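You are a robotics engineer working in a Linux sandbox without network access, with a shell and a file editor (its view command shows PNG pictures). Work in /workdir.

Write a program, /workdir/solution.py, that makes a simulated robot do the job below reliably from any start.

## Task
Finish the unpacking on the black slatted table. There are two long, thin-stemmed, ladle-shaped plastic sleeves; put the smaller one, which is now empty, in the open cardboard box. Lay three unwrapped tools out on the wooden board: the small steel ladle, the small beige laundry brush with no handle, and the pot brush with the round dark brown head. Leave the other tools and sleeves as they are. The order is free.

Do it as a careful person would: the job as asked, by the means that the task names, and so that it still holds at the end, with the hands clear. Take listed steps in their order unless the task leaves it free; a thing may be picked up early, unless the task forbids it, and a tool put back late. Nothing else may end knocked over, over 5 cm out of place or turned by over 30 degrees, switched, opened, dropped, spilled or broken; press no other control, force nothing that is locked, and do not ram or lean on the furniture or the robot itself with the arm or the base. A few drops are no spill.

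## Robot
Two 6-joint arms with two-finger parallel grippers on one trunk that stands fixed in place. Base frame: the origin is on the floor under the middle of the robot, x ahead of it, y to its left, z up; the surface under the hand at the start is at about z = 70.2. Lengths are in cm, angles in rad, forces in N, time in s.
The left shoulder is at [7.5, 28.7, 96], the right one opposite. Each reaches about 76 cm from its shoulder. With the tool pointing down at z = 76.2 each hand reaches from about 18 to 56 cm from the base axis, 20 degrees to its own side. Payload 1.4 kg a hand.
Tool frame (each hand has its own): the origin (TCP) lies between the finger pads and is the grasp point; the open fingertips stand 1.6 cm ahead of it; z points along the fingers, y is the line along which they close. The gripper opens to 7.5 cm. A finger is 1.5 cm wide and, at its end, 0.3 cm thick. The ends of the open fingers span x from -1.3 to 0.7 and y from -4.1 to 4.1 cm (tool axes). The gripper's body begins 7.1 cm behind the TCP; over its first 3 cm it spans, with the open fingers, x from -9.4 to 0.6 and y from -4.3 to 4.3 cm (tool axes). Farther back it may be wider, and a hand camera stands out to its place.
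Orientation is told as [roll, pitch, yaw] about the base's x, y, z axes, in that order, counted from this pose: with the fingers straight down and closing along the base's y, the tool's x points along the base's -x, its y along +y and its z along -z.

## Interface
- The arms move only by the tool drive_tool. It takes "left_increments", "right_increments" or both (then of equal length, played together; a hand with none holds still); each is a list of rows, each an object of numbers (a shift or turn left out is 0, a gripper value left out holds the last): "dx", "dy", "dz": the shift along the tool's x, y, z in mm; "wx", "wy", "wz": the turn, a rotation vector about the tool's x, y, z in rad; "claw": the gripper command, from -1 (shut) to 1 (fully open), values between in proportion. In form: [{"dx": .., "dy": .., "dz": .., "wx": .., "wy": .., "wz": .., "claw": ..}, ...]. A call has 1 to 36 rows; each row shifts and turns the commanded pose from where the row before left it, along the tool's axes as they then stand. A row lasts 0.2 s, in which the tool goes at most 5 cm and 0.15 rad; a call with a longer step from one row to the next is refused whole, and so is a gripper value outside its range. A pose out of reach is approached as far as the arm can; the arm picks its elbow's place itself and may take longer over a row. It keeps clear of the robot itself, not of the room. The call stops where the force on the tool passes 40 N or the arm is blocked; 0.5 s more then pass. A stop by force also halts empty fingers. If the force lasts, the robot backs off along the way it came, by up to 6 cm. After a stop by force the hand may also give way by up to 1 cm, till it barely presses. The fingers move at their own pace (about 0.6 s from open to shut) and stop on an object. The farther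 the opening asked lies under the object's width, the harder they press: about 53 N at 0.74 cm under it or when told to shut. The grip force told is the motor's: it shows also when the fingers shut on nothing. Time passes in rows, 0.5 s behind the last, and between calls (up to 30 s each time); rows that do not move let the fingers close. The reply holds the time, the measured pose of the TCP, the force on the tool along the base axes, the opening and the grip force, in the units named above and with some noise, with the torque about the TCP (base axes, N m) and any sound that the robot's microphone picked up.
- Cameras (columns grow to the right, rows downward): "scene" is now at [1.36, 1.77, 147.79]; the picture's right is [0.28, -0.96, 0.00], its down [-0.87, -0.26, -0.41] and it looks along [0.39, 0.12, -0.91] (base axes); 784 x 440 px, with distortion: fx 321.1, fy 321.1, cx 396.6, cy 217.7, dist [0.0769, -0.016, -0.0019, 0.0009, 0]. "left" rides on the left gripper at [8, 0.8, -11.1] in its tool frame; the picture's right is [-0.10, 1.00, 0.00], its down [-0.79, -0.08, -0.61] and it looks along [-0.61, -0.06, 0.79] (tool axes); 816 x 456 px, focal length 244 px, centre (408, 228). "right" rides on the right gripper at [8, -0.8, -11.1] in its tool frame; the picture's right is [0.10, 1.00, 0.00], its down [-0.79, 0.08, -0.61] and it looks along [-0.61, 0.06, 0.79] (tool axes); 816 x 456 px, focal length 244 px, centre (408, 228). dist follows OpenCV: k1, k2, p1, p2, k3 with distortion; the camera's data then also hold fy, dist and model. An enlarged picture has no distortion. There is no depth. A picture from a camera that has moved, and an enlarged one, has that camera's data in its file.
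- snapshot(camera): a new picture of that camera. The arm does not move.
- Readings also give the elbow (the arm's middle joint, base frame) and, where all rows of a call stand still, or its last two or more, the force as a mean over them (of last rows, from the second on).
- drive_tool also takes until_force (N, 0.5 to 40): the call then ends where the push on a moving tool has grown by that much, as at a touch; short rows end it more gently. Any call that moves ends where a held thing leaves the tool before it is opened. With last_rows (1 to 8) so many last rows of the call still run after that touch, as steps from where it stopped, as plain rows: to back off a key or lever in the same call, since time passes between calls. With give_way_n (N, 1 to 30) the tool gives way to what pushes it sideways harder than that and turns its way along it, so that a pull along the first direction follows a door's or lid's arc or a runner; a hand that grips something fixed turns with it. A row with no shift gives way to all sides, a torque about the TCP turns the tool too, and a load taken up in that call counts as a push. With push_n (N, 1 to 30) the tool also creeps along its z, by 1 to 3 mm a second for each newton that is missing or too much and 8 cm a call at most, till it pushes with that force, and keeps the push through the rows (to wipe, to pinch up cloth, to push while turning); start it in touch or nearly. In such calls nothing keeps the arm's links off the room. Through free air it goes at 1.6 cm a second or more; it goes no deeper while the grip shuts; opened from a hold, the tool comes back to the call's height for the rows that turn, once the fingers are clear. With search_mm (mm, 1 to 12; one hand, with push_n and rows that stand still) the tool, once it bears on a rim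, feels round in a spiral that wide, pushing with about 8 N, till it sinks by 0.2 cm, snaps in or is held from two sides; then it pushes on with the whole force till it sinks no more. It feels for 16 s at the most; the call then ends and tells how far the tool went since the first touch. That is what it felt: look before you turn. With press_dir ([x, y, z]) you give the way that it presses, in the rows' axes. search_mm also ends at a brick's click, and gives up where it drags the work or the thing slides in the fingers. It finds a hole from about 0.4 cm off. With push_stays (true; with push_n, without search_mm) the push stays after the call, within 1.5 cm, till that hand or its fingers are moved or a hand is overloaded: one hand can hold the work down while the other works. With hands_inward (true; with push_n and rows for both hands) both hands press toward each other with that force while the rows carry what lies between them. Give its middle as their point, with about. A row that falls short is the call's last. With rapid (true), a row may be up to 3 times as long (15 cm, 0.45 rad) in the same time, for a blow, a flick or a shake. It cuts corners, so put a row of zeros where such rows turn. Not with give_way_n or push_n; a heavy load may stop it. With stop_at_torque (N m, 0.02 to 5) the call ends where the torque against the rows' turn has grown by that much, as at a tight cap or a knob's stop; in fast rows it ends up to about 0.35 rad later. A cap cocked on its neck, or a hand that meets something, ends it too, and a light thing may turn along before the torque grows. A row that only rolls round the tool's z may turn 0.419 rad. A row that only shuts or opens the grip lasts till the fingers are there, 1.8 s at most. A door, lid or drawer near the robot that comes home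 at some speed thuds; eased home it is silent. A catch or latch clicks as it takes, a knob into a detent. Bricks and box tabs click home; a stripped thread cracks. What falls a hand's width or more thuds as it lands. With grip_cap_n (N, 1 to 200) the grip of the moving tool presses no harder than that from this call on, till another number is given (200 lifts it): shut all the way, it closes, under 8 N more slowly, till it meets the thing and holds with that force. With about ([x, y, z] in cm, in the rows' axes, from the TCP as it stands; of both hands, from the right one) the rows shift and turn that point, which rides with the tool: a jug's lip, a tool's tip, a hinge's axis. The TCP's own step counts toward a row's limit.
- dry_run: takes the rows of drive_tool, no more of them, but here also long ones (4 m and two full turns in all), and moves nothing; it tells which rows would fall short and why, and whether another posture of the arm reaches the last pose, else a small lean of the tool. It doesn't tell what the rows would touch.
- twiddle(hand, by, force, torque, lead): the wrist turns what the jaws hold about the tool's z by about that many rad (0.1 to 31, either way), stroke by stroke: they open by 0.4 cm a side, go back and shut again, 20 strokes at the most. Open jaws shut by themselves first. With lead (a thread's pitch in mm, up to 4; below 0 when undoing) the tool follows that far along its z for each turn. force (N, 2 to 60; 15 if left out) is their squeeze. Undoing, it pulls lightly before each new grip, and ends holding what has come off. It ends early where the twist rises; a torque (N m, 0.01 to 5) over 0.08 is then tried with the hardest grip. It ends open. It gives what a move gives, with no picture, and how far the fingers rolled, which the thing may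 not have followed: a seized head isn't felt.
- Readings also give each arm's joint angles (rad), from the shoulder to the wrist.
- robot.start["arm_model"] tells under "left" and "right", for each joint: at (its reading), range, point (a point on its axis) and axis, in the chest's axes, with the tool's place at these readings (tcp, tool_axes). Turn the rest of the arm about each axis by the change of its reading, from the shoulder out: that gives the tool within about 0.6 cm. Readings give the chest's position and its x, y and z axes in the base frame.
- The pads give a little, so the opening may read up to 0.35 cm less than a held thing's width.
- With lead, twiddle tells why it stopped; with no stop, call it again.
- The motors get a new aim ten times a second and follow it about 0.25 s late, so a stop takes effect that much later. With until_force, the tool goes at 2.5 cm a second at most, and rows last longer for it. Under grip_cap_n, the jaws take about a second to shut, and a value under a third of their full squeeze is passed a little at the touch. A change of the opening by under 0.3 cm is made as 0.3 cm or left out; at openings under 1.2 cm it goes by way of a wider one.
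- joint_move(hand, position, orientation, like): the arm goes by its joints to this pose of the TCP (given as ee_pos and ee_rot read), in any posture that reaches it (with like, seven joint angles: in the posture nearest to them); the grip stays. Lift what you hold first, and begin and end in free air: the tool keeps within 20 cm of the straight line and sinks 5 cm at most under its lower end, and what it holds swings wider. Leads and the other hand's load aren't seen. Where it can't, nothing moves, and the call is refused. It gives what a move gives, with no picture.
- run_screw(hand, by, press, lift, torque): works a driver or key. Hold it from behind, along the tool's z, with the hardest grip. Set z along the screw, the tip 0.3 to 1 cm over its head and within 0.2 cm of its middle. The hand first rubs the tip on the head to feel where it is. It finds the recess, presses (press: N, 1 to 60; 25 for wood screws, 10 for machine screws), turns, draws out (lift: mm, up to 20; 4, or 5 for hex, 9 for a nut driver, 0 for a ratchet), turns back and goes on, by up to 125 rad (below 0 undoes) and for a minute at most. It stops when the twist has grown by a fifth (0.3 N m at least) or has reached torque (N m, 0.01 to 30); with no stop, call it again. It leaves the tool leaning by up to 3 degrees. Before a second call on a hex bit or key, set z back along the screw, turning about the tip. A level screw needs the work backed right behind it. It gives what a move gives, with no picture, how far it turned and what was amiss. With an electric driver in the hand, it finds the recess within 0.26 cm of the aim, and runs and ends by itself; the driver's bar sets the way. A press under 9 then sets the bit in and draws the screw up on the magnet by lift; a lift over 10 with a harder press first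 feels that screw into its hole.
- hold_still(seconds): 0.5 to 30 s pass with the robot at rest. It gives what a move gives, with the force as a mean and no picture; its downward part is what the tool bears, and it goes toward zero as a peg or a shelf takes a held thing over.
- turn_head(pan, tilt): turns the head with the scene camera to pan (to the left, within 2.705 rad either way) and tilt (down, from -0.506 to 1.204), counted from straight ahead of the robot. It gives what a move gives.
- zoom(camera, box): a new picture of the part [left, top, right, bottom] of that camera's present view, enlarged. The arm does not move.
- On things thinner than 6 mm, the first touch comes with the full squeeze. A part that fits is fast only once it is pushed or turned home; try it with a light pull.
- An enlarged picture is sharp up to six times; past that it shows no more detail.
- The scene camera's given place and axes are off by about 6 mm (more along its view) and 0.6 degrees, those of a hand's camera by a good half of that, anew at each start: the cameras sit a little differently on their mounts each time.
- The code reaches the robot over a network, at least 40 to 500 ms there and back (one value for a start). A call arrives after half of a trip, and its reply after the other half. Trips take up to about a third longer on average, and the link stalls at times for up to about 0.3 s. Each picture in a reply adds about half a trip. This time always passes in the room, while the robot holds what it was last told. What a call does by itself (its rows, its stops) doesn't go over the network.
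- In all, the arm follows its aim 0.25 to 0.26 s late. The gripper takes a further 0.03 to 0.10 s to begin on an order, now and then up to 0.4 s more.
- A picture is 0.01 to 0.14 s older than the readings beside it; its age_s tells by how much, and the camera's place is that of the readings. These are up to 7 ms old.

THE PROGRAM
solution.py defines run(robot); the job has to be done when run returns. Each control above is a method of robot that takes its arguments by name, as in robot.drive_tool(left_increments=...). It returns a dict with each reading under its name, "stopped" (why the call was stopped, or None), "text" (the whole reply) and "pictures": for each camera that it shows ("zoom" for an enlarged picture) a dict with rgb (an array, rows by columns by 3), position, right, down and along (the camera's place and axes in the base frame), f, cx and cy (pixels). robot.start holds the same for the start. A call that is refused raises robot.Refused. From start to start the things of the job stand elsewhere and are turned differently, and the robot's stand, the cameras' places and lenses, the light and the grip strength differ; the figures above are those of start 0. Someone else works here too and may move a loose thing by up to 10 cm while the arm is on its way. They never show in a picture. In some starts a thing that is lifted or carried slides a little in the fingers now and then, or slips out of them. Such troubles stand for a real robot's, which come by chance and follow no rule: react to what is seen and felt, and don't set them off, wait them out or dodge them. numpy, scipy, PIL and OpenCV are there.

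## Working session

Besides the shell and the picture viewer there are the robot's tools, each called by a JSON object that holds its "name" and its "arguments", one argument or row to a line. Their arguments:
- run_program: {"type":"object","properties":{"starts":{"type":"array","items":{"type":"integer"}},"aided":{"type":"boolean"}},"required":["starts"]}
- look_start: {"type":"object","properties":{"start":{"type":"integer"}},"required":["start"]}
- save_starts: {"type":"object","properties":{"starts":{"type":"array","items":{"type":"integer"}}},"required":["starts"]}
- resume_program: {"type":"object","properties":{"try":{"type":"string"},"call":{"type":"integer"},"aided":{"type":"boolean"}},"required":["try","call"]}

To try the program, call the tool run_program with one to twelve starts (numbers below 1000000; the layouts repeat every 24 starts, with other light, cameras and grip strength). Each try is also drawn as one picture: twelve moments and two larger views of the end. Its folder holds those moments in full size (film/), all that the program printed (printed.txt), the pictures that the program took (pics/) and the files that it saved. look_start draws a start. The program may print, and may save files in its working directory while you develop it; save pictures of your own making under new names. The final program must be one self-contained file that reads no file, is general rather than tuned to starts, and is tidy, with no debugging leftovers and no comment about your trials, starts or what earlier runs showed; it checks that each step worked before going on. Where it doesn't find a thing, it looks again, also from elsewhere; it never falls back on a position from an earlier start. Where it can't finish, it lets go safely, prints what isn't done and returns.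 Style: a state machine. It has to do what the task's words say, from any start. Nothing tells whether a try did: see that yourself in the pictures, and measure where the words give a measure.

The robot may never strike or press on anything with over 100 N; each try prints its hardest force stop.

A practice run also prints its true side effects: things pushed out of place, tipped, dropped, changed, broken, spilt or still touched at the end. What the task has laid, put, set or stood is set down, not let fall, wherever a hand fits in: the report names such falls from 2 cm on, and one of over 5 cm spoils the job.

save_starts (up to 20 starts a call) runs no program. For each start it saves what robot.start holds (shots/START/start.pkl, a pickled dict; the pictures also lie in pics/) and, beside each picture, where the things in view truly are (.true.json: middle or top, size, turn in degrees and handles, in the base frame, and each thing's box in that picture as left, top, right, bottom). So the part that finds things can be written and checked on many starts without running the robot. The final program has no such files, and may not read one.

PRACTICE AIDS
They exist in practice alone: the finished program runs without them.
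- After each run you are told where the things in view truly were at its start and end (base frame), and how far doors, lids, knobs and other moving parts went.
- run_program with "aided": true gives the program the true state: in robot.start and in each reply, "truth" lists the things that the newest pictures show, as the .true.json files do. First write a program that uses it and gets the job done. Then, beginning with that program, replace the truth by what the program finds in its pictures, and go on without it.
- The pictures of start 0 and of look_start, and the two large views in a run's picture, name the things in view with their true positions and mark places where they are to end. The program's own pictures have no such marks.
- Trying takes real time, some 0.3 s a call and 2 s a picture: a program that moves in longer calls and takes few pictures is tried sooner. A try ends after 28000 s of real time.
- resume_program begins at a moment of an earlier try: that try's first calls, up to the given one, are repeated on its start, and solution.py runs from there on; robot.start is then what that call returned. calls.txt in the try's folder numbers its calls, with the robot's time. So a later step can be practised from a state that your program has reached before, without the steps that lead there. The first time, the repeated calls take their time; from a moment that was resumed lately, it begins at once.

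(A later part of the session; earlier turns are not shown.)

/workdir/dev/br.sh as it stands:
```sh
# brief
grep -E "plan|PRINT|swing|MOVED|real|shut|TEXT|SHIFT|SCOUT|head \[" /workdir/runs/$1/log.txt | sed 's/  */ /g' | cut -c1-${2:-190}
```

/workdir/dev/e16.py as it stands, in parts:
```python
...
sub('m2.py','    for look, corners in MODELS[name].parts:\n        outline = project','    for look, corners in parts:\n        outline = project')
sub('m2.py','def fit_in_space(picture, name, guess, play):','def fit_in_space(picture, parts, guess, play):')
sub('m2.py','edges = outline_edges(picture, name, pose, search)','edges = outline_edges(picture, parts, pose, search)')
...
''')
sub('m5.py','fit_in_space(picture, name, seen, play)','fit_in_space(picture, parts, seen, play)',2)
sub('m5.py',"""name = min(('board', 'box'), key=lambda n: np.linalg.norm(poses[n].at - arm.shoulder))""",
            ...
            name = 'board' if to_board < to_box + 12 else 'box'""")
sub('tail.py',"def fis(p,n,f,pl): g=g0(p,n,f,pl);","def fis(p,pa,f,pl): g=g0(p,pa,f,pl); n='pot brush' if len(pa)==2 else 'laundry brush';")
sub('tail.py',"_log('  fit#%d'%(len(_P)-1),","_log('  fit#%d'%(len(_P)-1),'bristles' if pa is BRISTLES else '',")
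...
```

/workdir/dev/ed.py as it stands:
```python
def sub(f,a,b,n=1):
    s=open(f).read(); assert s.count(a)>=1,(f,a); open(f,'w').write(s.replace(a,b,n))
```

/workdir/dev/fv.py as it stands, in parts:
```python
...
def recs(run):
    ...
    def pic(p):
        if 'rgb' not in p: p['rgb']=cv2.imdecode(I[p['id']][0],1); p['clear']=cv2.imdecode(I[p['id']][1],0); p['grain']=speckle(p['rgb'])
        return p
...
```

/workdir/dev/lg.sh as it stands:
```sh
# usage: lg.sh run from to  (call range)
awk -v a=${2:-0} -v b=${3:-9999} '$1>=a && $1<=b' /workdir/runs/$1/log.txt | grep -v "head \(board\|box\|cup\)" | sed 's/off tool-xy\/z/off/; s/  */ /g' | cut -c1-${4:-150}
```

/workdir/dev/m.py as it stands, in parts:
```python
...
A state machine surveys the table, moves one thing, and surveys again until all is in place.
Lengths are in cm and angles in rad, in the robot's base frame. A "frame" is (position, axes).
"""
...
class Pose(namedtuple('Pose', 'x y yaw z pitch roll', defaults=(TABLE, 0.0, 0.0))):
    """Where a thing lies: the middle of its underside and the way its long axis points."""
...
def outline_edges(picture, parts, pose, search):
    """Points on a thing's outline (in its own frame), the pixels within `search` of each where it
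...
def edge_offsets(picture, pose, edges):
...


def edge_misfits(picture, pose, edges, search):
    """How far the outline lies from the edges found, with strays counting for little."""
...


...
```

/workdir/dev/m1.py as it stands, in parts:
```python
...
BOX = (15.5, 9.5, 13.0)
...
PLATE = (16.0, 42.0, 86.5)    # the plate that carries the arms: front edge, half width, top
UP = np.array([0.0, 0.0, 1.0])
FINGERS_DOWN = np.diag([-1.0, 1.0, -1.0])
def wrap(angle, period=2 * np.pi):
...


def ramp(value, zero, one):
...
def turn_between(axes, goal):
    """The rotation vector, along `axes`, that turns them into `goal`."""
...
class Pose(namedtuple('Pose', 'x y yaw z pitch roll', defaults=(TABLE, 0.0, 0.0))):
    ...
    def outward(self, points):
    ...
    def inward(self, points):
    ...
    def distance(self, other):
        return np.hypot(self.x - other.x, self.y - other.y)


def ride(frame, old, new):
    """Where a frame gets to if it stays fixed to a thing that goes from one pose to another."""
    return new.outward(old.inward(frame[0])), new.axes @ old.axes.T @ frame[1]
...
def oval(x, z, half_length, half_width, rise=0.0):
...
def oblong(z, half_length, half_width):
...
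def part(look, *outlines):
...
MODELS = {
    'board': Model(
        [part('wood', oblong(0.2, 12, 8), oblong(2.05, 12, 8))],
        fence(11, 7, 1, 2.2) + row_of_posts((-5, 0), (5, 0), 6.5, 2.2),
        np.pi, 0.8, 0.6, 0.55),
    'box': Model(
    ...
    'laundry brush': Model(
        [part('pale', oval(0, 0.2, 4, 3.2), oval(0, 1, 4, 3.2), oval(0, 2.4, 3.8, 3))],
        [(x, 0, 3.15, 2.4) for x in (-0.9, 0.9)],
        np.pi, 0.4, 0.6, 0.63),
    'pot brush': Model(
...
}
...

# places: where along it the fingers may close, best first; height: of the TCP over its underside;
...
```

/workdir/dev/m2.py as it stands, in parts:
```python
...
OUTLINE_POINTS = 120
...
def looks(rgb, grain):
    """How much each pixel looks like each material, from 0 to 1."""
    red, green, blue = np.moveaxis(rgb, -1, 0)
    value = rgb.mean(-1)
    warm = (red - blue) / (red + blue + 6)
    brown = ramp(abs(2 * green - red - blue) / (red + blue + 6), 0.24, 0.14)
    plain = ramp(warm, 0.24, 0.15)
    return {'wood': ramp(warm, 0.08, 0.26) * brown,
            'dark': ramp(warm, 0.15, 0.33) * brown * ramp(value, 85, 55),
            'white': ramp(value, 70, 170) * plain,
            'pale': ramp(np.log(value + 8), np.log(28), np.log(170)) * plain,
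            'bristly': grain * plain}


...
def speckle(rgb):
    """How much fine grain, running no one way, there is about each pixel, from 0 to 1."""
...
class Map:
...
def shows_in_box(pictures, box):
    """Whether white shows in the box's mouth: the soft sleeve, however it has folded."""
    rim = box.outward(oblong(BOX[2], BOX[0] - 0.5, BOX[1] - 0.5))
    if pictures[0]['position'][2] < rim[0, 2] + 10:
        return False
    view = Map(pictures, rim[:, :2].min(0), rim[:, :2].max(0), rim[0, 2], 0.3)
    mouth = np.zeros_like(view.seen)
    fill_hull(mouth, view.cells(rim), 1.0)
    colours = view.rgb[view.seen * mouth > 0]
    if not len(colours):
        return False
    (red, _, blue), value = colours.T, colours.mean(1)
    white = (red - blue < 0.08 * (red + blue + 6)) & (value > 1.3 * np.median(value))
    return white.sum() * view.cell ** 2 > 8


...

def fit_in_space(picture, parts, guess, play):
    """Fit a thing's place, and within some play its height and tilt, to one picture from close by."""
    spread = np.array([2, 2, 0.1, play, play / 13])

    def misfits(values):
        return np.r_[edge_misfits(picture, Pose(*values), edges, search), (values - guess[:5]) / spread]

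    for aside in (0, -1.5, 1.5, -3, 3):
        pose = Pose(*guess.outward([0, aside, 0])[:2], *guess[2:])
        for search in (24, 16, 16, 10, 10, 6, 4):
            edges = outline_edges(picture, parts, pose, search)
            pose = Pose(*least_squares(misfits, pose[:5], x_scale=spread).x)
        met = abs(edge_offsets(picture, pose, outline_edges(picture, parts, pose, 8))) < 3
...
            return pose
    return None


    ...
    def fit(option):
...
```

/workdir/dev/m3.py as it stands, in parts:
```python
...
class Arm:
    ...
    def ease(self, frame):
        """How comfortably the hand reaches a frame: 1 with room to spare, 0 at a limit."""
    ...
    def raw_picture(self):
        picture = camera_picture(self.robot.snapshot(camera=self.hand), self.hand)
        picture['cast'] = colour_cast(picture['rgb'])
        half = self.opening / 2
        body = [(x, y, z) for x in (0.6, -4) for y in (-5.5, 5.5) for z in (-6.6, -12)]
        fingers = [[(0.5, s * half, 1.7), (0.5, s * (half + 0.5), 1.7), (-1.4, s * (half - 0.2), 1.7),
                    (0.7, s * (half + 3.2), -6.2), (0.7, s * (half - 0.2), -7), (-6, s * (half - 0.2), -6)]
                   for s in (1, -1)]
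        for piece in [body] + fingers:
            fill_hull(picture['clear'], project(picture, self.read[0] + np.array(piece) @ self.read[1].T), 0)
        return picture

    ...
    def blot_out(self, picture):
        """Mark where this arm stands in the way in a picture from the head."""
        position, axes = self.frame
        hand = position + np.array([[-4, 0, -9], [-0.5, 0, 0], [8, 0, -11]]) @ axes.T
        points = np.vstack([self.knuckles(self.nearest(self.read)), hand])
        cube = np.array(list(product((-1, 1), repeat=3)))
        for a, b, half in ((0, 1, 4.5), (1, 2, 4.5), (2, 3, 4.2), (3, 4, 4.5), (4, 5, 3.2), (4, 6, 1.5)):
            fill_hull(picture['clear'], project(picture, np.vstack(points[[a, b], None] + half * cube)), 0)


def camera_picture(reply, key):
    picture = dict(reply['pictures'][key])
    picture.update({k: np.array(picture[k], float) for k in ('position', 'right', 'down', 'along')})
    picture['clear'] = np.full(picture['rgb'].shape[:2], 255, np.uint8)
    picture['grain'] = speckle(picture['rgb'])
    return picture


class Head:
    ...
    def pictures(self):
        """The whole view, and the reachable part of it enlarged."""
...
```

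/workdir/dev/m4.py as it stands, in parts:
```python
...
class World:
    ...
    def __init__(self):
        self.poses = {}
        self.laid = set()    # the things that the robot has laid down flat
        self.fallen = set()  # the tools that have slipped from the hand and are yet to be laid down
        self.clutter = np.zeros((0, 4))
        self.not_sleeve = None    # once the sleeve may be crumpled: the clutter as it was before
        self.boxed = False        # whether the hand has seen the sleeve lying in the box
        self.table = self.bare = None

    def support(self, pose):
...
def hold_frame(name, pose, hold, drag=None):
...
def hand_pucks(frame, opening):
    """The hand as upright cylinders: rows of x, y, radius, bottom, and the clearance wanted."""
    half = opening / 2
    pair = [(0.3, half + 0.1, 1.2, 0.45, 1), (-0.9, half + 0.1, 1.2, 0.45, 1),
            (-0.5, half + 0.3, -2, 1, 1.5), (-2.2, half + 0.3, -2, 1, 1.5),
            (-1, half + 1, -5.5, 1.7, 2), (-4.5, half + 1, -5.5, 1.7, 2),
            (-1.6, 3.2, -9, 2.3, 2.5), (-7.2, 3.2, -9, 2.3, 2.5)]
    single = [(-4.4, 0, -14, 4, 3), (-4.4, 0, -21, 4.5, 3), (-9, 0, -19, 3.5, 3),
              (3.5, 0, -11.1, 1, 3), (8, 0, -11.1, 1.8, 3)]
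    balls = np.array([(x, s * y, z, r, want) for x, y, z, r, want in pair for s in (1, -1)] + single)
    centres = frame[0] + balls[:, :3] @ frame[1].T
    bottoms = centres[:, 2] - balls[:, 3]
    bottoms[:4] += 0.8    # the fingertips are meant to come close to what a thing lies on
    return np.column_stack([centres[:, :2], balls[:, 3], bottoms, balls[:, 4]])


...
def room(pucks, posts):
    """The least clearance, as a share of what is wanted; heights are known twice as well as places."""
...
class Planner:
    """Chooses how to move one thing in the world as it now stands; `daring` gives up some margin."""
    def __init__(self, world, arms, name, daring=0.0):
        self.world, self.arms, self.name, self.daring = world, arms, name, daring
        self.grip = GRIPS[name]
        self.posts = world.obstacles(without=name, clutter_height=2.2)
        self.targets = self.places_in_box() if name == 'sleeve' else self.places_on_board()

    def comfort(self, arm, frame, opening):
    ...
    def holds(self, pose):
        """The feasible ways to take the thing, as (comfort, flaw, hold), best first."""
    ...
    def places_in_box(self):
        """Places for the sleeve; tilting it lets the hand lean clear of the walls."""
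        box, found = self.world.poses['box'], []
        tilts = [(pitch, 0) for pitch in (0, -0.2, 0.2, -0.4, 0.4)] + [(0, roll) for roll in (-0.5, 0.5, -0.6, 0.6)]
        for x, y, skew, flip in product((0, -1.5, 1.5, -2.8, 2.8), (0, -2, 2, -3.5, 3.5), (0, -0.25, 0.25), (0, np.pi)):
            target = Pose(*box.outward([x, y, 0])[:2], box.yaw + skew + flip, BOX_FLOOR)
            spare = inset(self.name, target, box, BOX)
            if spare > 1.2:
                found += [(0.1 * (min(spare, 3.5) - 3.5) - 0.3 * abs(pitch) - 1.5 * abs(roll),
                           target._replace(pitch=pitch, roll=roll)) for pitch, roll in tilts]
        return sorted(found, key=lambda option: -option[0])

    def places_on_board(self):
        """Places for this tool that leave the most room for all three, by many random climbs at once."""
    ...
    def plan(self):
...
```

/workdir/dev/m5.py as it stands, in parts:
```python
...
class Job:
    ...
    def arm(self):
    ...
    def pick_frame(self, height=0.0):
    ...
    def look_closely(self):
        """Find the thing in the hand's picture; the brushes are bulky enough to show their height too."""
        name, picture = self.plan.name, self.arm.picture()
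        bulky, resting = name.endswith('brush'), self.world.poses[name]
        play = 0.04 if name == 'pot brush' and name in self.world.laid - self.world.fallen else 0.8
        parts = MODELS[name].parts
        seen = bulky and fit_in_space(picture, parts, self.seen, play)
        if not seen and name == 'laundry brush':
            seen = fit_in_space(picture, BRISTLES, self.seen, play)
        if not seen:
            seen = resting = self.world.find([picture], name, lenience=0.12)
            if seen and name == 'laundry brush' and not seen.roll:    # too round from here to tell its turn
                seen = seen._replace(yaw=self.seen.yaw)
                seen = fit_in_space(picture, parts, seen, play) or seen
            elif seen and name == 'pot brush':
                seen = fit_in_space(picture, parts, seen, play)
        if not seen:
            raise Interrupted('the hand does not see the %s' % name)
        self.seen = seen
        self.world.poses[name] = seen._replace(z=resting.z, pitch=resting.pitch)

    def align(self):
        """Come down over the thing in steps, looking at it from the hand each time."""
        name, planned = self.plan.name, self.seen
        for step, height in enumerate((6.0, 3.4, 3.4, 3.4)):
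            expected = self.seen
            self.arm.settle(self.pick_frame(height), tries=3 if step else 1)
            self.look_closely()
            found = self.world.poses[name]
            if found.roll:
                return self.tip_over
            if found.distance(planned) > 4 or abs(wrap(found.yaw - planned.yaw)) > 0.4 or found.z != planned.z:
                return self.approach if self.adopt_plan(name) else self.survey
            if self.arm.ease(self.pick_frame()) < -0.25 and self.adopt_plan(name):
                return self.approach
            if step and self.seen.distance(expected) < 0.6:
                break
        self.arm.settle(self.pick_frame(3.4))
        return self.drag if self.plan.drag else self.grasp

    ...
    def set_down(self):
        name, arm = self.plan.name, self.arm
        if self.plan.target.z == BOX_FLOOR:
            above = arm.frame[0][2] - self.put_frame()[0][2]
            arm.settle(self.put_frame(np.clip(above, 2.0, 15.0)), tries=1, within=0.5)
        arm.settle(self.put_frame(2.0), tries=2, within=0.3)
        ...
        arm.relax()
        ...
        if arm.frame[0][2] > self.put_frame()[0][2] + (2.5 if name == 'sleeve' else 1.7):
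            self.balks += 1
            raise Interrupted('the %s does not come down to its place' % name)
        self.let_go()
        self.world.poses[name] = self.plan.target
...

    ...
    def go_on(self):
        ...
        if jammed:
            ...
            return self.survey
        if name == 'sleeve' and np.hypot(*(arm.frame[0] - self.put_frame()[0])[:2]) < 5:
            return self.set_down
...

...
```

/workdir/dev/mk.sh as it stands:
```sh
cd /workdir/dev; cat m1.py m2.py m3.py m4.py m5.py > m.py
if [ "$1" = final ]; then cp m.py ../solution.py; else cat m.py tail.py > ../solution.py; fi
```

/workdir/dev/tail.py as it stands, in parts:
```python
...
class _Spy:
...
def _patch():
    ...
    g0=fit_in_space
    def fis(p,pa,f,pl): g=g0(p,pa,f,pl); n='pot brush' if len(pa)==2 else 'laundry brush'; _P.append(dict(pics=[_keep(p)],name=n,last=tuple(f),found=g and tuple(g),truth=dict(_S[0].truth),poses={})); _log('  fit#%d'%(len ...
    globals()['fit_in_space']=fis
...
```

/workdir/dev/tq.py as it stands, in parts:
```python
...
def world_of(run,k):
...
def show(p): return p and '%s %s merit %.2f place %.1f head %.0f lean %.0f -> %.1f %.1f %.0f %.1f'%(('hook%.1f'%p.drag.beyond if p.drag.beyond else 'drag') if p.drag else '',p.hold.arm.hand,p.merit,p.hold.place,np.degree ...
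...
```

```bash
cd /workdir/dev && cat > e19.py <<'E'
from ed import sub
sub('m1.py',"""        [part('pale', oval(0, 0.2, 4, 3.2), oval(0, 1, 4, 3.2), oval(0, 2.4, 3.8, 3))],
        [(x, 0, 3.15, 2.4) for x in (-0.9, 0.9)],
        np.pi, 0.4, 0.6, 0.63),""","""        [part('napped', oval(0, 0.2, 4, 3.2), oval(0, 1, 4, 3.2), oval(0, 2.4, 3.8, 3))],
        [(x, 0, 3.15, 2.4) for x in (-0.9, 0.9)],
        np.pi, 0.4, 0.6, 0.65),""")
sub('m1.py',"""BRISTLES = [part('bristly', oval(0, 2, 4.3, 3.5), oval(0, 2.5, 4.3, 3.5))]    # the laundry brush against the light
""","""
# How the brushes show from close by; against the light only the laundry brush's bristles do.
GUISES = {
    'laundry brush': ([part('pale', MODELS['laundry brush'].parts[0][1])],
                      [part('grainy', oval(0, 2, 4.3, 3.5), oval(0, 2.5, 4.3, 3.5))]),
    'pot brush': (MODELS['pot brush'].parts,),
}
""")
sub('m2.py',"""    return {'wood'""","""    pale = ramp(np.log(value + 8), np.log(28), np.log(170)) * plain
    return {'wood'""")
sub('m2.py',"""            'pale': ramp(np.log(value + 8), np.log(28), np.log(170)) * plain,
            'bristly': grain * plain}""","""            'pale': pale,
            'napped': 0.75 * pale * (1 + grain),
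            'grainy': grain * plain}""")
sub('m2.py','def fit_in_space(picture, parts, guess, play):','def fit_in_space(picture, name, guess, play):')
sub('m2.py','    for aside in (0, -1.5, 1.5, -3, 3):','    for parts, aside in product(GUISES[name], (0, -1.5, 1.5, -3, 3)):')
sub('m5.py','''        parts = MODELS[name].parts
        seen = bulky and fit_in_space(picture, parts, self.seen, play)
        if not seen and name == 'laundry brush':
            seen = fit_in_space(picture, BRISTLES, self.seen, play)
''','''        seen = name in GUISES and fit_in_space(picture, name, self.seen, play)
''')
sub('m5.py',"        bulky, resting = name.endswith('brush'), self.world.poses[name]\n","        resting = self.world.poses[name]\n")
sub('m5.py','fit_in_space(picture, parts, seen, play)','fit_in_space(picture, name, seen, play)',2)
sub('tail.py',"def fis(p,pa,f,pl): g=g0(p,pa,f,pl); n='pot brush' if len(pa)==2 else 'laundry brush';","def fis(p,n,f,pl): g=g0(p,n,f,pl);")
sub('tail.py',"'bristles' if pa is BRISTLES else '',","")
E
python3 e19.py; sh mk.sh; sh lg.sh 055_start25 58 72 150 | grep -v "head "; echo; sh lg.sh 055_start25 205 218 150| grep -v "head "; echo; sh lg.sh 055_start73 260 300 150| grep -v "head "|head -50
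```

```text
 58 168.0 find#25 hand laundry brush [0.31] None 
 58 168.0 find#26 hand ladle [0.25] None 
 58 168.0 find#27 hand pot brush [0.17] None 
 60 186.2 find#28 hand laundry brush [0.51] None 
 60 186.2 find#29 hand ladle [0.31] None 
 60 186.2 find#30 hand pot brush [0.67] [9.6 -49.7 151.4 73.1] err [-0.8 -0.8 0.4]
 60 186.2 CHOOSE
 60 186.2 APPROACH
 62 211.2 ALIGN
 63 212.0 settle [13.1 -51.6 80.2] off [0.01 0.05 -0.04] rot [-0.1 0.1 0.1] lag [0.3 -0.0 0.2]
 64 212.0 fit#31 [9.8 -49.9 150.5 73.9 21.4] err [-0.5 -1.0 -0.5]
 66 215.1 settle [13.4 -51.9 78.0] off [-0.10 -0.05 -0.09] rot [-0.1 0.5 -0.3] lag [0.0 0.1 0.1]
 67 215.1 fit#32 [9.9 -50.0 150.0 73.7 22.0] err [-0.5 -1.1 -1.0]
 68 216.7 settle [13.5 -52.0 77.8] off [0.03 0.02 0.00] rot [0.1 -0.1 0.1] lag [0.1 0.1 0.1]
 68 216.7 GRASP
 70 219.8 settle [13.5 -52.0 74.4] off [0.11 -0.13 0.16] rot [0.2 -0.3 0.4] lag [0.1 -0.1 0.3]
 71 221.8 shut 0.0
 71 221.8 PRINT Interrupted in grasp: the fingers closed to 0.0 cm on the pot brush
 71 221.8 RECOVER

206 738.1 find#113 hand laundry brush [0.51] None 
206 738.1 find#114 hand pot brush [0.6] [9.0 -49.9 145.4 73.1] err [-0.7 -0.9 2.4]
206 738.1 CHOOSE
206 738.1 APPROACH
208 757.9 ALIGN
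209 758.8 settle [12.2 -52.2 80.2] off [-0.06 0.02 -0.09] rot [0.2 0.2 -0.2] lag [-0.0 -0.1 0.3]
210 758.8 fit#115 [9.2 -50.2 142.6 74.3 18.4] err [-0.4 -1.2 -0.4]
212 761.5 settle [12.4 -52.6 78.7] off [0.09 -0.03 -0.04] rot [-0.1 -0.1 0.1] lag [-0.0 0.2 0.2]
213 761.5 fit#116 [9.2 -50.4 142.4 74.2 19.0] err [-0.4 -1.4 -0.6]
213 761.5 settle [12.4 -52.8 78.5] off [-0.03 0.11 0.07] rot [-0.0 -0.1 -0.1] lag [-0.0 0.2 0.2]
213 761.5 GRASP
217 767.8 settle [12.4 -52.8 75.1] off [-0.12 0.07 -0.12] rot [-0.0 0.4 -0.3] lag [0.0 0.3 0.1]
218 769.9 shut 0.0
218 769.9 PRINT Interrupted in grasp: the fingers closed to 0.0 cm on the pot brush
218 769.9 RECOVER

260 831.5 find#130 hand laundry brush [0.55] None 
260 831.5 find#131 hand sleeve [0.72] [43.7 -41.3 138.4 70.2] err [-1.0 -1.4 -0.3]
260 831.5 CHOOSE
260 831.5 APPROACH
262 840.7 ALIGN
263 841.6 settle [45.2 -42.6 78.2] off [-0.43 -0.04 -0.38] rot [0.2 0.4 -0.2] lag [-0.5 0.1 0.1]
264 841.6 find#132 hand sleeve [0.75] [45.5 -41.3 139.4 70.2] err [0.7 -1.4 0.7]
265 843.9 settle [47.0 -42.6 75.6] off [-0.04 0.02 0.08] rot [0.4 0.5 0.2] lag [-0.5 0.1 0.2]
266 843.9 find#133 hand sleeve [0.7] [45.6 -41.3 139.4 70.2] err [0.9 -1.4 0.7]
269 847.2 settle [47.2 -42.7 75.6] off [0.05 0.02 -0.04] rot [-0.1 -0.2 -0.1] lag [0.2 -0.1 0.5]
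269 847.2 GRASP
271 850.5 settle [47.2 -42.7 72.2] off [-0.04 0.01 0.12] rot [0.1 0.4 -0.3] lag [-0.1 -0.0 0.4]
272 852.7 shut pinch 0.19 3.2
272 852.7 CARRY
275 866.2 moved#134 box stays 0.20 [0.24] err [0.1 -0.3 -0.6]
275 866.2 SET_DOWN
276 870.3 settle [44.8 -76.3 88.5] off [-0.74 -2.35 -0.32] rot [-0.6 -0.2 0.8] lag [-0.0 0.1 0.7]
278 876.1 settle [44.8 -76.3 75.5] off [-0.33 -0.63 5.51] rot [-1.1 1.0 0.0] lag [0.9 -0.3 6.0]
282 880.1 settle [44.8 -76.3 74.1] off [-0.26 -0.97 7.11] rot [0.0 -0.5 0.8] lag [1.3 -1.0 7.6]
284 882.8 moved#135 box stays 0.24 [0.23] err [0.1 -0.3 -0.6]
284 882.8 PRINT Interrupted in set_down: the sleeve does not come down to its place
284 882.8 RECOVER
285 886.7 GO_ON
285 886.7 SET_DOWN
286 888.1 settle [44.8 -76.3 82.2] off [-0.44 -1.52 -0.16] rot [1.1 -1.8 -0.6] lag [0.5 -0.7 2.0]
288 891.6 settle [44.8 -76.3 75.5] off [-0.51 -0.80 5.24] rot [-1.3 2.0 -1.0] lag [1.1 -0.5 5.8]
292 895.4 settle [44.8 -76.3 74.1] off [-0.37 -1.07 6.94] rot [0.2 0.1 -0.3] lag [1.0 -0.2 7.4]
294 898.1 moved#136 box stays 0.24 [0.24] err [0.2 -0.5 -0.6]
294 898.1 PRINT Interrupted in set_down: the sleeve does not come down to its place
294 898.1 RECOVER
295 902.1 GO_ON
296 910.1 SHIFT dispatch carton [0.0 0.3 0.0] [46.98, -53.12, 98.72] [17.16, 58.88, 101.07]
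299 920.9 SURVEY
```

```bash
cd /workdir/dev && grep -E "head sleeve|boxed|SCOUT|SURVEY" ../runs/055_start73/log.txt | tail -12 | cut -c1-140; for s in 49 73 97; do grep -E "fit#.* (7[0-9]\.[0-9]) [0-9-]" ../runs/055_start$s/log.txt | head -2 | cut -c1-120; done; sh lg.sh 055_start97 183 200 150 | grep -v "head "; sh br.sh 055_start49 120 | tail -12
```

```text
216 724.4 SURVEY
222 731.9   find#111 head sleeve [0.51] None 
249 798.8 SURVEY
255 806.1   find#124 head sleeve [0.51] None 
255 806.1 SCOUT
299 920.9 SURVEY
305 926.3   find#140 head sleeve [0.02, 0.21] None 
305 926.3 SCOUT
312 957.9 SCOUT
348 1021.0 SURVEY
353 1021.0   find#169 head sleeve [0.0, 0.21] None 
353 1021.0 SCOUT
 64 204.6   fit#29  [9.8 -49.9 149.9 73.5 20.8] err [-0.6 -1.0 -1.1]
 66 206.8   fit#30  [9.9 -49.9 149.8 73.4 21.5] err [-0.5 -1.0 -1.2]
156 581.8   fit#92  [9.6 -49.6 150.3 73.8 20.7] err [-0.7 -0.7 -0.7]
158 584.1   fit#93  [9.7 -49.7 150.2 73.6 21.7] err [-0.7 -0.8 -0.8]
 66 220.9   fit#32  [9.4 -49.6 150.3 73.8 21.0] err [-1.0 -0.7 -0.7]
 68 223.2   fit#33  [9.4 -49.7 150.1 73.7 21.8] err [-1.0 -0.8 -0.9]
183 498.7 find#78 hand laundry brush [0.82] [45.8 -15.8 139.3 70.2] err [-0.9 -0.7 -6.7]
183 498.7 CHOOSE
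183 498.7 APPROACH
185 504.8 ALIGN
186 505.7 settle [45.4 -15.4 78.2] off [0.07 0.04 -0.04] rot [0.0 0.1 0.2] lag [0.3 0.1 0.2]
187 505.7 fit#79 None 
187 505.7 fit#80 bristles [46.9 -15.2 139.2 69.2 1.9] err [0.2 -0.1 -6.8]
189 510.6 settle [46.5 -14.9 74.6] off [0.04 0.08 -0.04] rot [-0.0 -0.3 0.2] lag [-0.1 -0.1 -0.1]
190 510.6 fit#81 [45.9 -14.6 141.7 71.0 0.5] err [-0.8 0.5 -4.3]
192 513.8 settle [45.5 -14.2 76.4] off [-0.03 0.08 0.09] rot [0.0 -0.0 -0.4] lag [0.1 -0.2 -0.6]
193 513.8 fit#82 [45.2 -14.1 143.4 71.9 -3.3] err [-1.5 1.0 -2.6]
194 515.5 settle [44.7 -13.7 77.3] off [-0.07 0.00 -0.03] rot [-0.0 0.2 0.3] lag [0.1 -0.2 -0.6]
195 515.5 fit#83 [45.0 -14.0 143.8 72.2 -5.6] err [-1.7 1.1 -2.2]
198 519.0 settle [44.4 -13.6 77.6] off [-0.14 -0.03 0.00] rot [-0.1 -0.0 -0.2] lag [-0.1 -0.2 -0.6]
198 519.0 GRASP
110 313.9 shut 1.83
113 324.3 swing#42 [0.0 -3.5] true tilt 1
129 350.1 SCOUT
136 373.3 plan laundry brush drag right merit 0.93 place 0.0 head -119 lean 20 -> [50.0 -15.0 133.3 70.2] cpu 1.5
164 409.9 SCOUT
171 433.8 plan laundry brush right merit 0.61 place 0.0 head 0 lean 50 -> [73.7 -29.3 13.8 72.4] cpu 0.7
178 446.9 plan laundry brush drag right merit 0.93 place 0.0 head -100 lean 20 -> [42.0 -13.0 120.5 70.2] cpu 3.4
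202 483.3 SCOUT
209 506.9 plan laundry brush right merit 0.56 place 0.0 head 180 lean 35 -> [68.1 -35.9 161.4 72.4] cpu 0.6
229 537.5 shut 5.89
248 568.6 PRINT Not done: ladle.
248 568.6 real 1181 s
```

```bash
cd /workdir/dev && sh lg.sh 055_start73 348 400 130 | tail -14; cat > t33.py <<'E'
from fv import *
import m,os
def fits(picture,name,guess,play):
    spread=np.array([2,2,.1,play,play/13]); out=[]
    def misfits(values): return np.r_[edge_misfits(picture,Pose(*values),edges,search),(values-guess[:5])/spread]
    for parts in GUISES[name]:
        pose=guess
        for search in (24,16,16,10,10,6,4):
            edges=outline_edges(picture,parts,pose,search); pose=Pose(*least_squares(misfits,pose[:5],x_scale=spread).x)
        met=abs(edge_offsets(picture,pose,outline_edges(picture,parts,pose,8)))<3
        out.append((met.sum()/120/len(parts),pose))
    return out
for r in sorted(glob.glob('../runs/055*')+glob.glob('../runs/053*')[:6]):
    run=os.path.basename(r); P,pic=recs(run); seen=set()
    for i,q in enumerate(P):
        if q['name']=='laundry brush' and q['pics'][0]['position'][2]<135 and q.get('poses')=={} and q['pics'][0]['id'] not in seen:
            seen.add(q['pics'][0]['id']); t=q['truth']['laundry brush']['centre']
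            print(run,i,*['| %.2f %5.1f %5.1f z%.1f'%(s,p.x-t[0],p.y-t[1],p.z) for s,p in fits(pic(q['pics'][0]),'laundry brush',Pose(*q['last']),.8)])
E
python3 t33.py
```

```text
353 1021.0 find#171 head laundry brush [0.53] None 
353 1021.0 find#172 head pot brush [0.61] [74.4 -42.1 -29.5 72.4] err [0.3 -0.6 -0.5]
353 1021.0 CHOOSE
353 1021.0 SCOUT
356 1041.2 find#173 hand laundry brush [0.32] None 
356 1041.2 find#174 hand sleeve [0.21] None 
358 1046.2 find#175 hand laundry brush [0.55] None 
358 1046.2 find#176 hand sleeve [0.31] None 
360 1052.3 find#177 hand laundry brush [0.51] None 
360 1052.3 find#178 hand sleeve [] [48.7 -76.1 52.4 70.8] err [4.7 -32.5 -114.7]
360 1052.3 CHOOSE
360 1052.3 FINISH
361 1056.7 PRINT Not done: laundry brush, ladle.
361 1056.7 real 2035 s
053_start65 12 | 0.93   0.1   0.2 z70.8 | 0.68   0.4   0.2 z70.6
053_start65 13 | 0.91   0.0   0.1 z70.8 | 0.73   0.4   0.0 z70.5
053_start67 12 | 0.96   0.3  -0.4 z70.2 | 0.78   0.1  -0.6 z70.4
053_start67 13 | 0.96   0.2  -0.2 z70.3 | 0.78   0.1  -0.2 z70.3
053_start68 14 | 0.93   0.1   0.5 z70.2 | 0.77   0.1   0.5 z70.2
053_start68 15 | 0.97  -0.0   0.5 z70.2 | 0.70  -0.7   1.0 z70.2
053_start68 23 | 0.93   0.1   0.5 z70.2 | 0.82  -0.2   0.7 z70.2
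053_start68 24 | 0.96   0.0   0.6 z70.3 | 0.74  -0.6   1.0 z70.3
053_start69 12 | 0.91   0.2   0.1 z69.9 | 0.69  -0.2   0.0 z70.2
053_start69 13 | 0.90   0.2   0.2 z69.9 | 0.74   0.2   0.1 z69.9
053_start69 21 | 0.91   0.4   0.3 z70.5 | 0.84   0.4   0.3 z70.6
053_start69 22 | 0.88   0.4   0.4 z70.5 | 0.82   0.3   0.5 z70.5
053_start71 12 | 0.57   0.3  -0.1 z70.0 | 0.55   0.0  -0.2 z70.0
053_start71 13 | 0.80   0.6  -0.3 z70.0 | 0.72   0.5  -0.3 z70.0
053_start71 21 | 0.91  -0.0   0.1 z70.3 | 0.81   0.0   0.2 z70.3
053_start71 22 | 0.96  -0.0   0.1 z70.3 | 0.81  -0.0   0.1 z70.3
053_start72 12 | 0.98   0.7   0.4 z70.7 | 0.81   0.4   0.3 z70.8
053_start72 13 | 0.91   0.7   0.1 z70.8 | 0.78   0.5   0.0 z70.7
055_start49 55 | 0.64   0.2  -0.1 z70.2 | 0.53   0.7   0.3 z68.9
055_start49 56 | 0.56   0.2  -0.1 z70.7 | 0.75   0.8   0.5 z68.9
055_start49 67 | 0.42   0.2  -1.8 z70.8 | 0.62   0.1  -0.2 z70.1
055_start49 68 | 0.79   0.0  -0.1 z70.2 | 0.68   0.3  -0.3 z70.2
055_start49 69 | 0.75   0.5   0.2 z69.4 | 0.76   0.5   0.2 z69.1
055_start49 70 | 0.78   0.6   0.4 z69.4 | 0.70   0.7   0.4 z69.2
055_start49 81 | 0.22  -1.0   0.2 z70.8 | 0.56   1.5  -1.6 z67.9
055_start49 83 | 0.13   0.5  -1.2 z69.0 | 0.62   0.6  -0.8 z69.2
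055_start49 85 | 0.12  -0.8  -0.0 z69.3 | 0.47  -0.9  -0.3 z70.3
055_start49 87 | 0.12  -1.3   0.4 z70.1 | 0.52  -1.6   0.6 z70.6
055_start97 42 | 0.75  -0.1   0.2 z69.7 | 0.83  -0.0   0.3 z69.3
055_start97 43 | 0.78  -0.0   0.3 z69.6 | 0.73   0.2   0.4 z69.1
055_start97 79 | 0.28  -0.3   0.0 z70.4 | 0.67   0.2  -0.1 z69.2
055_start97 81 | 0.51  -0.7   0.4 z70.9 | 0.67  -0.4   0.3 z69.5
055_start97 82 | 0.46  -1.5   1.1 z71.9 | 0.32  -1.6   0.5 z71.4
055_start97 83 | 0.45  -1.7   1.1 z72.2 | 0.33  -1.0   1.6 z71.7
055_start97 121 | 0.30  -0.5   0.1 z70.6 | 0.68   0.2  -0.2 z69.1
055_start97 123 | 0.40  -0.5   0.2 z70.8 | 0.58  -0.2   0.0 z69.5
```

```bash
cd /workdir/dev && cat > e20.py <<'E'
from ed import sub
sub('m2.py','''    rim = box.outward(oblong(BOX[2], BOX[0] - 0.5, BOX[1] - 0.5))
    if pictures[0]['position'][2] < rim[0, 2] + 10:
        return False
''','''    sight = pictures[0]['position'] - box.outward([0, 0, BOX[2]])
    doubt = 0.3 + pictures[0]['sway'] * sight @ sight / max(sight[2], 0.1)
    if doubt > 5:
        return False
    rim = box.outward(oblong(BOX[2], BOX[0] - doubt, BOX[1] - doubt))
''')
sub('m2.py','''    for parts, aside in product(GUISES[name], (0, -1.5, 1.5, -3, 3)):
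''','''    best = 0.45, None
    for aside, parts in product((0, -1.5, 1.5, -3, 3), GUISES[name]):
''')
sub('m2.py','''        if met.sum() > 0.45 * OUTLINE_POINTS * len(parts):
            return pose
    return None
''','''        best = max(best, (met.sum() / OUTLINE_POINTS / len(parts), pose), key=lambda fit: fit[0])
        if best[0] > 0.7 or best[1] and parts is GUISES[name][-1]:
            break
    return best[1]
''')
sub('m3.py',"camera_picture(self.robot.snapshot(camera=self.hand), self.hand)","camera_picture(self.robot.snapshot(camera=self.hand), self.hand, sway=0.04)")
sub('m3.py','''def camera_picture(reply, key):
    picture = dict(reply['pictures'][key])
''','''def camera_picture(reply, key, sway=0.005):
    """A picture with its camera's data; `sway` is the angle by which its aim may still be off."""
    picture = dict(reply['pictures'][key], sway=sway)
''')
sub('m4.py','''        self.table = self.bare = None
''','''        self.balked = []          # the places to which a thing would not go down
        self.table = self.bare = None
''')
sub('m4.py','''        self.targets = self.places_in_box() if name == 'sleeve' else self.places_on_board()
''','''        places = self.places_in_box() if name == 'sleeve' else self.places_on_board()
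        self.targets = [place for place in places if not any(map(place[1].is_like, world.balked))]
''')
sub('m1.py','''        return np.hypot(self.x - other.x, self.y - other.y)
''','''        return np.hypot(self.x - other.x, self.y - other.y)

    def is_like(self, other):
        return self.distance(other) < 1.8 and np.linalg.norm(turn_between(self.axes, other.axes)) < 0.22
''')
sub('m5.py','''            self.balks += 1
''','''            self.balks += 1
            self.world.balked.append(self.plan.target)
''')
sub('m5.py',"if name == 'sleeve' and np.hypot(","if name == 'sleeve' and not self.balks and np.hypot(")
sub('m5.py','''        play = 0.04 if name == 'pot brush' and name in self.world.laid - self.world.fallen else 0.8
''','''        height_is_known = name not in self.world.fallen and (name in self.world.laid or self.plan.hold.lean < 0.3)
        play = 0.04 if name == 'pot brush' and height_is_known else 0.8
''')
sub('m5.py','''        for step, height in enumerate((6.0, 3.4, 3.4, 3.4)):
''','''        camera_height = (self.pick_frame()[1] @ CAMERA)[2]
        lowest = 3.4 if name in GUISES else max(3.4, 7 - camera_height)
        for step, height in enumerate((6.0, lowest, lowest, lowest)):
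''')
sub('m1.py','''UP = np.array''','''CAMERA = (8.0, 0.0, -11.1)    # where a hand's camera sits in its tool frame
UP = np.array''')
sub('m3.py',"[[-4, 0, -9], [-0.5, 0, 0], [8, 0, -11]]","[(-4, 0, -9), (-0.5, 0, 0), CAMERA]")
sub('m4.py',"(8, 0, -11.1, 1.8, 3)]","(*CAMERA, 1.8, 3)]")
sub('fv.py',"p['grain']=speckle(p['rgb'])","p['grain']=speckle(p['rgb']); p.setdefault('sway',.04 if p['position'][2]<135 else .005)")
E
python3 e20.py; sh mk.sh; cat > t34.py <<'E'
from tq import *
for run,k in (('055_start25',10),('055_start49',10),('055_start97',11),('055_start73',9)):
    w=world_of(run,k); w.poses['sleeve']=w.poses.get('sleeve',Pose(45.2,-41,np.radians(138.4)))
    pl=Planner(w,arms,'sleeve'); pose=w.poses['sleeve']; out=[]
    for (c,f,h),(wo,t) in product(pl.holds(pose)[:24],pl.targets):
        fr=ride(hold_frame('sleeve',pose,h),pose,t); e=h.arm.ease(fr)
        if e>.1:
            r=room(hand_pucks(fr,4.1),pl.posts)
            if r>.05: out.append((round(min(c,e,r),2),round(min(c,e,r)-f+wo,2),round(e,2),round(r,2),h.place,round(np.degrees(h.heading)),round(np.degrees(h.lean)),np.round(w.poses['box'].inward(t.at)[:2],1),round(wrap(t.yaw-w.poses['box'].yaw),2),t.pitch,t.roll))
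    print(run,len(out))
    for o in sorted(out,key=lambda o:-o[0])[:2]+sorted(out,key=lambda o:-o[1])[:2]+sorted([o for o in out if not o[-1]],key=lambda o:-o[0])[:1]: print('  ',*o)
E
python3 t34.py
```

```text
055_start25 4
   0.07 -0.89 0.2 0.07 -2 180 10 [-2.8 -2. ] 2.89 0 0.5
   0.07 -0.9 0.27 0.07 -2 180 10 [-1.5 -2. ] 2.89 0 0.5
   0.07 -0.89 0.2 0.07 -2 180 10 [-2.8 -2. ] 2.89 0 0.5
   0.07 -0.9 0.27 0.07 -2 180 10 [-1.5 -2. ] 2.89 0 0.5
055_start49 4
   0.07 -0.89 0.11 0.07 -2 180 10 [-2.8 -2. ] 2.89 0 0.5
   0.07 -0.9 0.17 0.07 -2 180 10 [-1.5 -2. ] 2.89 0 0.5
   0.07 -0.89 0.11 0.07 -2 180 10 [-2.8 -2. ] 2.89 0 0.5
   0.07 -0.9 0.17 0.07 -2 180 10 [-1.5 -2. ] 2.89 0 0.5
055_start97 5
   0.07 -0.89 0.19 0.07 -2 180 10 [-2.8 -2. ] 2.89 0 0.5
   0.07 -0.9 0.27 0.07 -2 180 10 [-1.5 -2. ] 2.89 0 0.5
   0.07 -0.89 0.19 0.07 -2 180 10 [-2.8 -2. ] 2.89 0 0.5
   0.07 -0.9 0.27 0.07 -2 180 10 [-1.5 -2. ] 2.89 0 0.5
055_start73 0
```

```bash
cd /workdir/dev && sed -i 's/- 0.3 \* abs(pitch) - 1.5 \* abs(roll),/- 0.3 * abs(pitch) - (0.3 if self.daring else 1.5) * abs(roll),/' m4.py && sh mk.sh && cat > t34.py <<'E'
from tq import *
for run,k in (('055_start25',10),('055_start49',10),('055_start97',11),('055_start73',9)):
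    w=world_of(run,k); w.poses['sleeve']=w.poses.get('sleeve',Pose(45.2,-41,np.radians(138.4)))
    pl=Planner(w,arms,'sleeve',.3); pose=w.poses['sleeve']; out=[]; print(show(pl.plan()))
    for (c,f,h),(wo,t) in product(pl.holds(pose)[:24],pl.targets):
        fr=ride(hold_frame('sleeve',pose,h),pose,t); e=h.arm.ease(fr)
        if e>-.2:
            r=room(hand_pucks(fr,4.1),pl.posts)
            if r>-.5: out.append((round(min(c,e+.3,r+.6),2),round(min(c,e+.3,r+.6)-f+wo,2),round(e,2),round(r,2),h.place,round(np.degrees(h.heading)),round(np.degrees(h.lean)),np.round(w.poses['box'].inward(t.at)[:2],1),round(wrap(t.yaw-w.poses['box'].yaw),2),t.pitch,t.roll))
    print(run,len(out))
    for o in sorted(out,key=lambda o:-o[0])[:2]+sorted(out,key=lambda o:-o[1])[:2]+sorted([o for o in out if not o[-1]],key=lambda o:-o[0])[:1]: print('  ',*o)
E
python3 t34.py; grep -h "settle\|SET_DOWN\|SHIFT" ../runs/055_start25/log.txt | sed -n '5,10p' | cut -c1-170
```

```text
 right merit 0.29 place -2.0 head 180 lean 10 -> 51.4 -76.5 -143 70.8
055_start25 430
   0.66 0.29 0.39 0.06 -2 180 10 [ 1.5 -2. ] 2.89 0 0.5
   0.64 0.28 0.34 0.06 -2 180 10 [ 0. -2.] 2.89 0 0.5
   0.66 0.29 0.39 0.06 -2 180 10 [ 1.5 -2. ] 2.89 0 0.5
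   0.64 0.28 0.34 0.06 -2 180 10 [ 0. -2.] 2.89 0 0.5
   0.12 -0.25 -0.17 -0.48 -2 180 46 [-0.   3.5] 0.25 -0.2 0
 right merit 0.28 place -2.0 head 180 lean -10 -> 50.7 -77.7 -129 70.8
055_start49 405
   0.57 0.2 0.27 0.06 -2 180 10 [ 1.5 -2. ] 2.89 0 0.5
   0.56 0.1 0.39 -0.04 -0.8 180 10 [ 1.5 -2. ] 2.89 0 0.5
   0.51 0.28 0.38 -0.09 -2 180 -10 [-0. -2.] -3.14 0 0.5
   0.57 0.2 0.27 0.06 -2 180 10 [ 1.5 -2. ] 2.89 0 0.5
 right merit 0.29 place -2.0 head 180 lean 10 -> 51.1 -76.8 -143 70.8
055_start97 476
   0.66 0.29 0.41 0.06 -2 180 10 [ 1.5 -2. ] 2.89 0 0.5
   0.65 0.29 0.35 0.06 -2 180 10 [ 0. -2.] 2.89 0 0.5
   0.66 0.29 0.41 0.06 -2 180 10 [ 1.5 -2. ] 2.89 0 0.5
   0.65 0.29 0.35 0.06 -2 180 10 [ 0. -2.] 2.89 0 0.5
   0.12 -0.25 -0.05 -0.48 -2 180 46 [-0.   3.5] 0.25 -0.2 0
 right merit -0.04 place -2.0 head 180 lean 41 -> 50.4 -77.7 51 70.8
055_start73 158
   0.27 -0.12 0.57 -0.26 -0.8 180 41 [ 0. -2.] 0.0 0 -0.5
   0.27 -0.2 0.53 -0.28 -0.8 180 41 [ 1.5 -2. ] 0.0 0 -0.5
   0.25 -0.04 0.57 -0.26 -2 180 41 [ 0. -2.] 0.0 0 -0.5
   0.15 -0.08 0.54 -0.09 -2 180 -10 [ 0. -2.] -3.14 0 0.5
   0.12 -0.25 -0.15 -0.48 -2 180 46 [-0.   3.5] 0.25 -0.2 0
 39 111.1 SET_DOWN
 40 114.9     settle [51.3 -75.9 87.5] off tool-xy/z [-0.24 2.30 -1.89] rot [-2.0 0.4 -0.3] lag [-0.1 0.5 -1.1]
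 42 120.4     settle [51.3 -75.9 74.5] off tool-xy/z [0.01 -0.61 0.78] rot [0.6 0.2 -0.0] lag [0.5 -0.3 1.3]
 44 122.8     settle [51.3 -75.9 73.1] off tool-xy/z [-0.03 0.01 -0.12] rot [0.0 -0.0 0.0] lag [0.3 -0.2 1.0]
 63 212.0     settle [13.1 -51.6 80.2] off tool-xy/z [0.01 0.05 -0.04] rot [-0.1 0.1 0.1] lag [0.3 -0.0 0.2]
 66 215.1     settle [13.4 -51.9 78.0] off tool-xy/z [-0.10 -0.05 -0.09] rot [-0.1 0.5 -0.3] lag [0.0 0.1 0.1]
```

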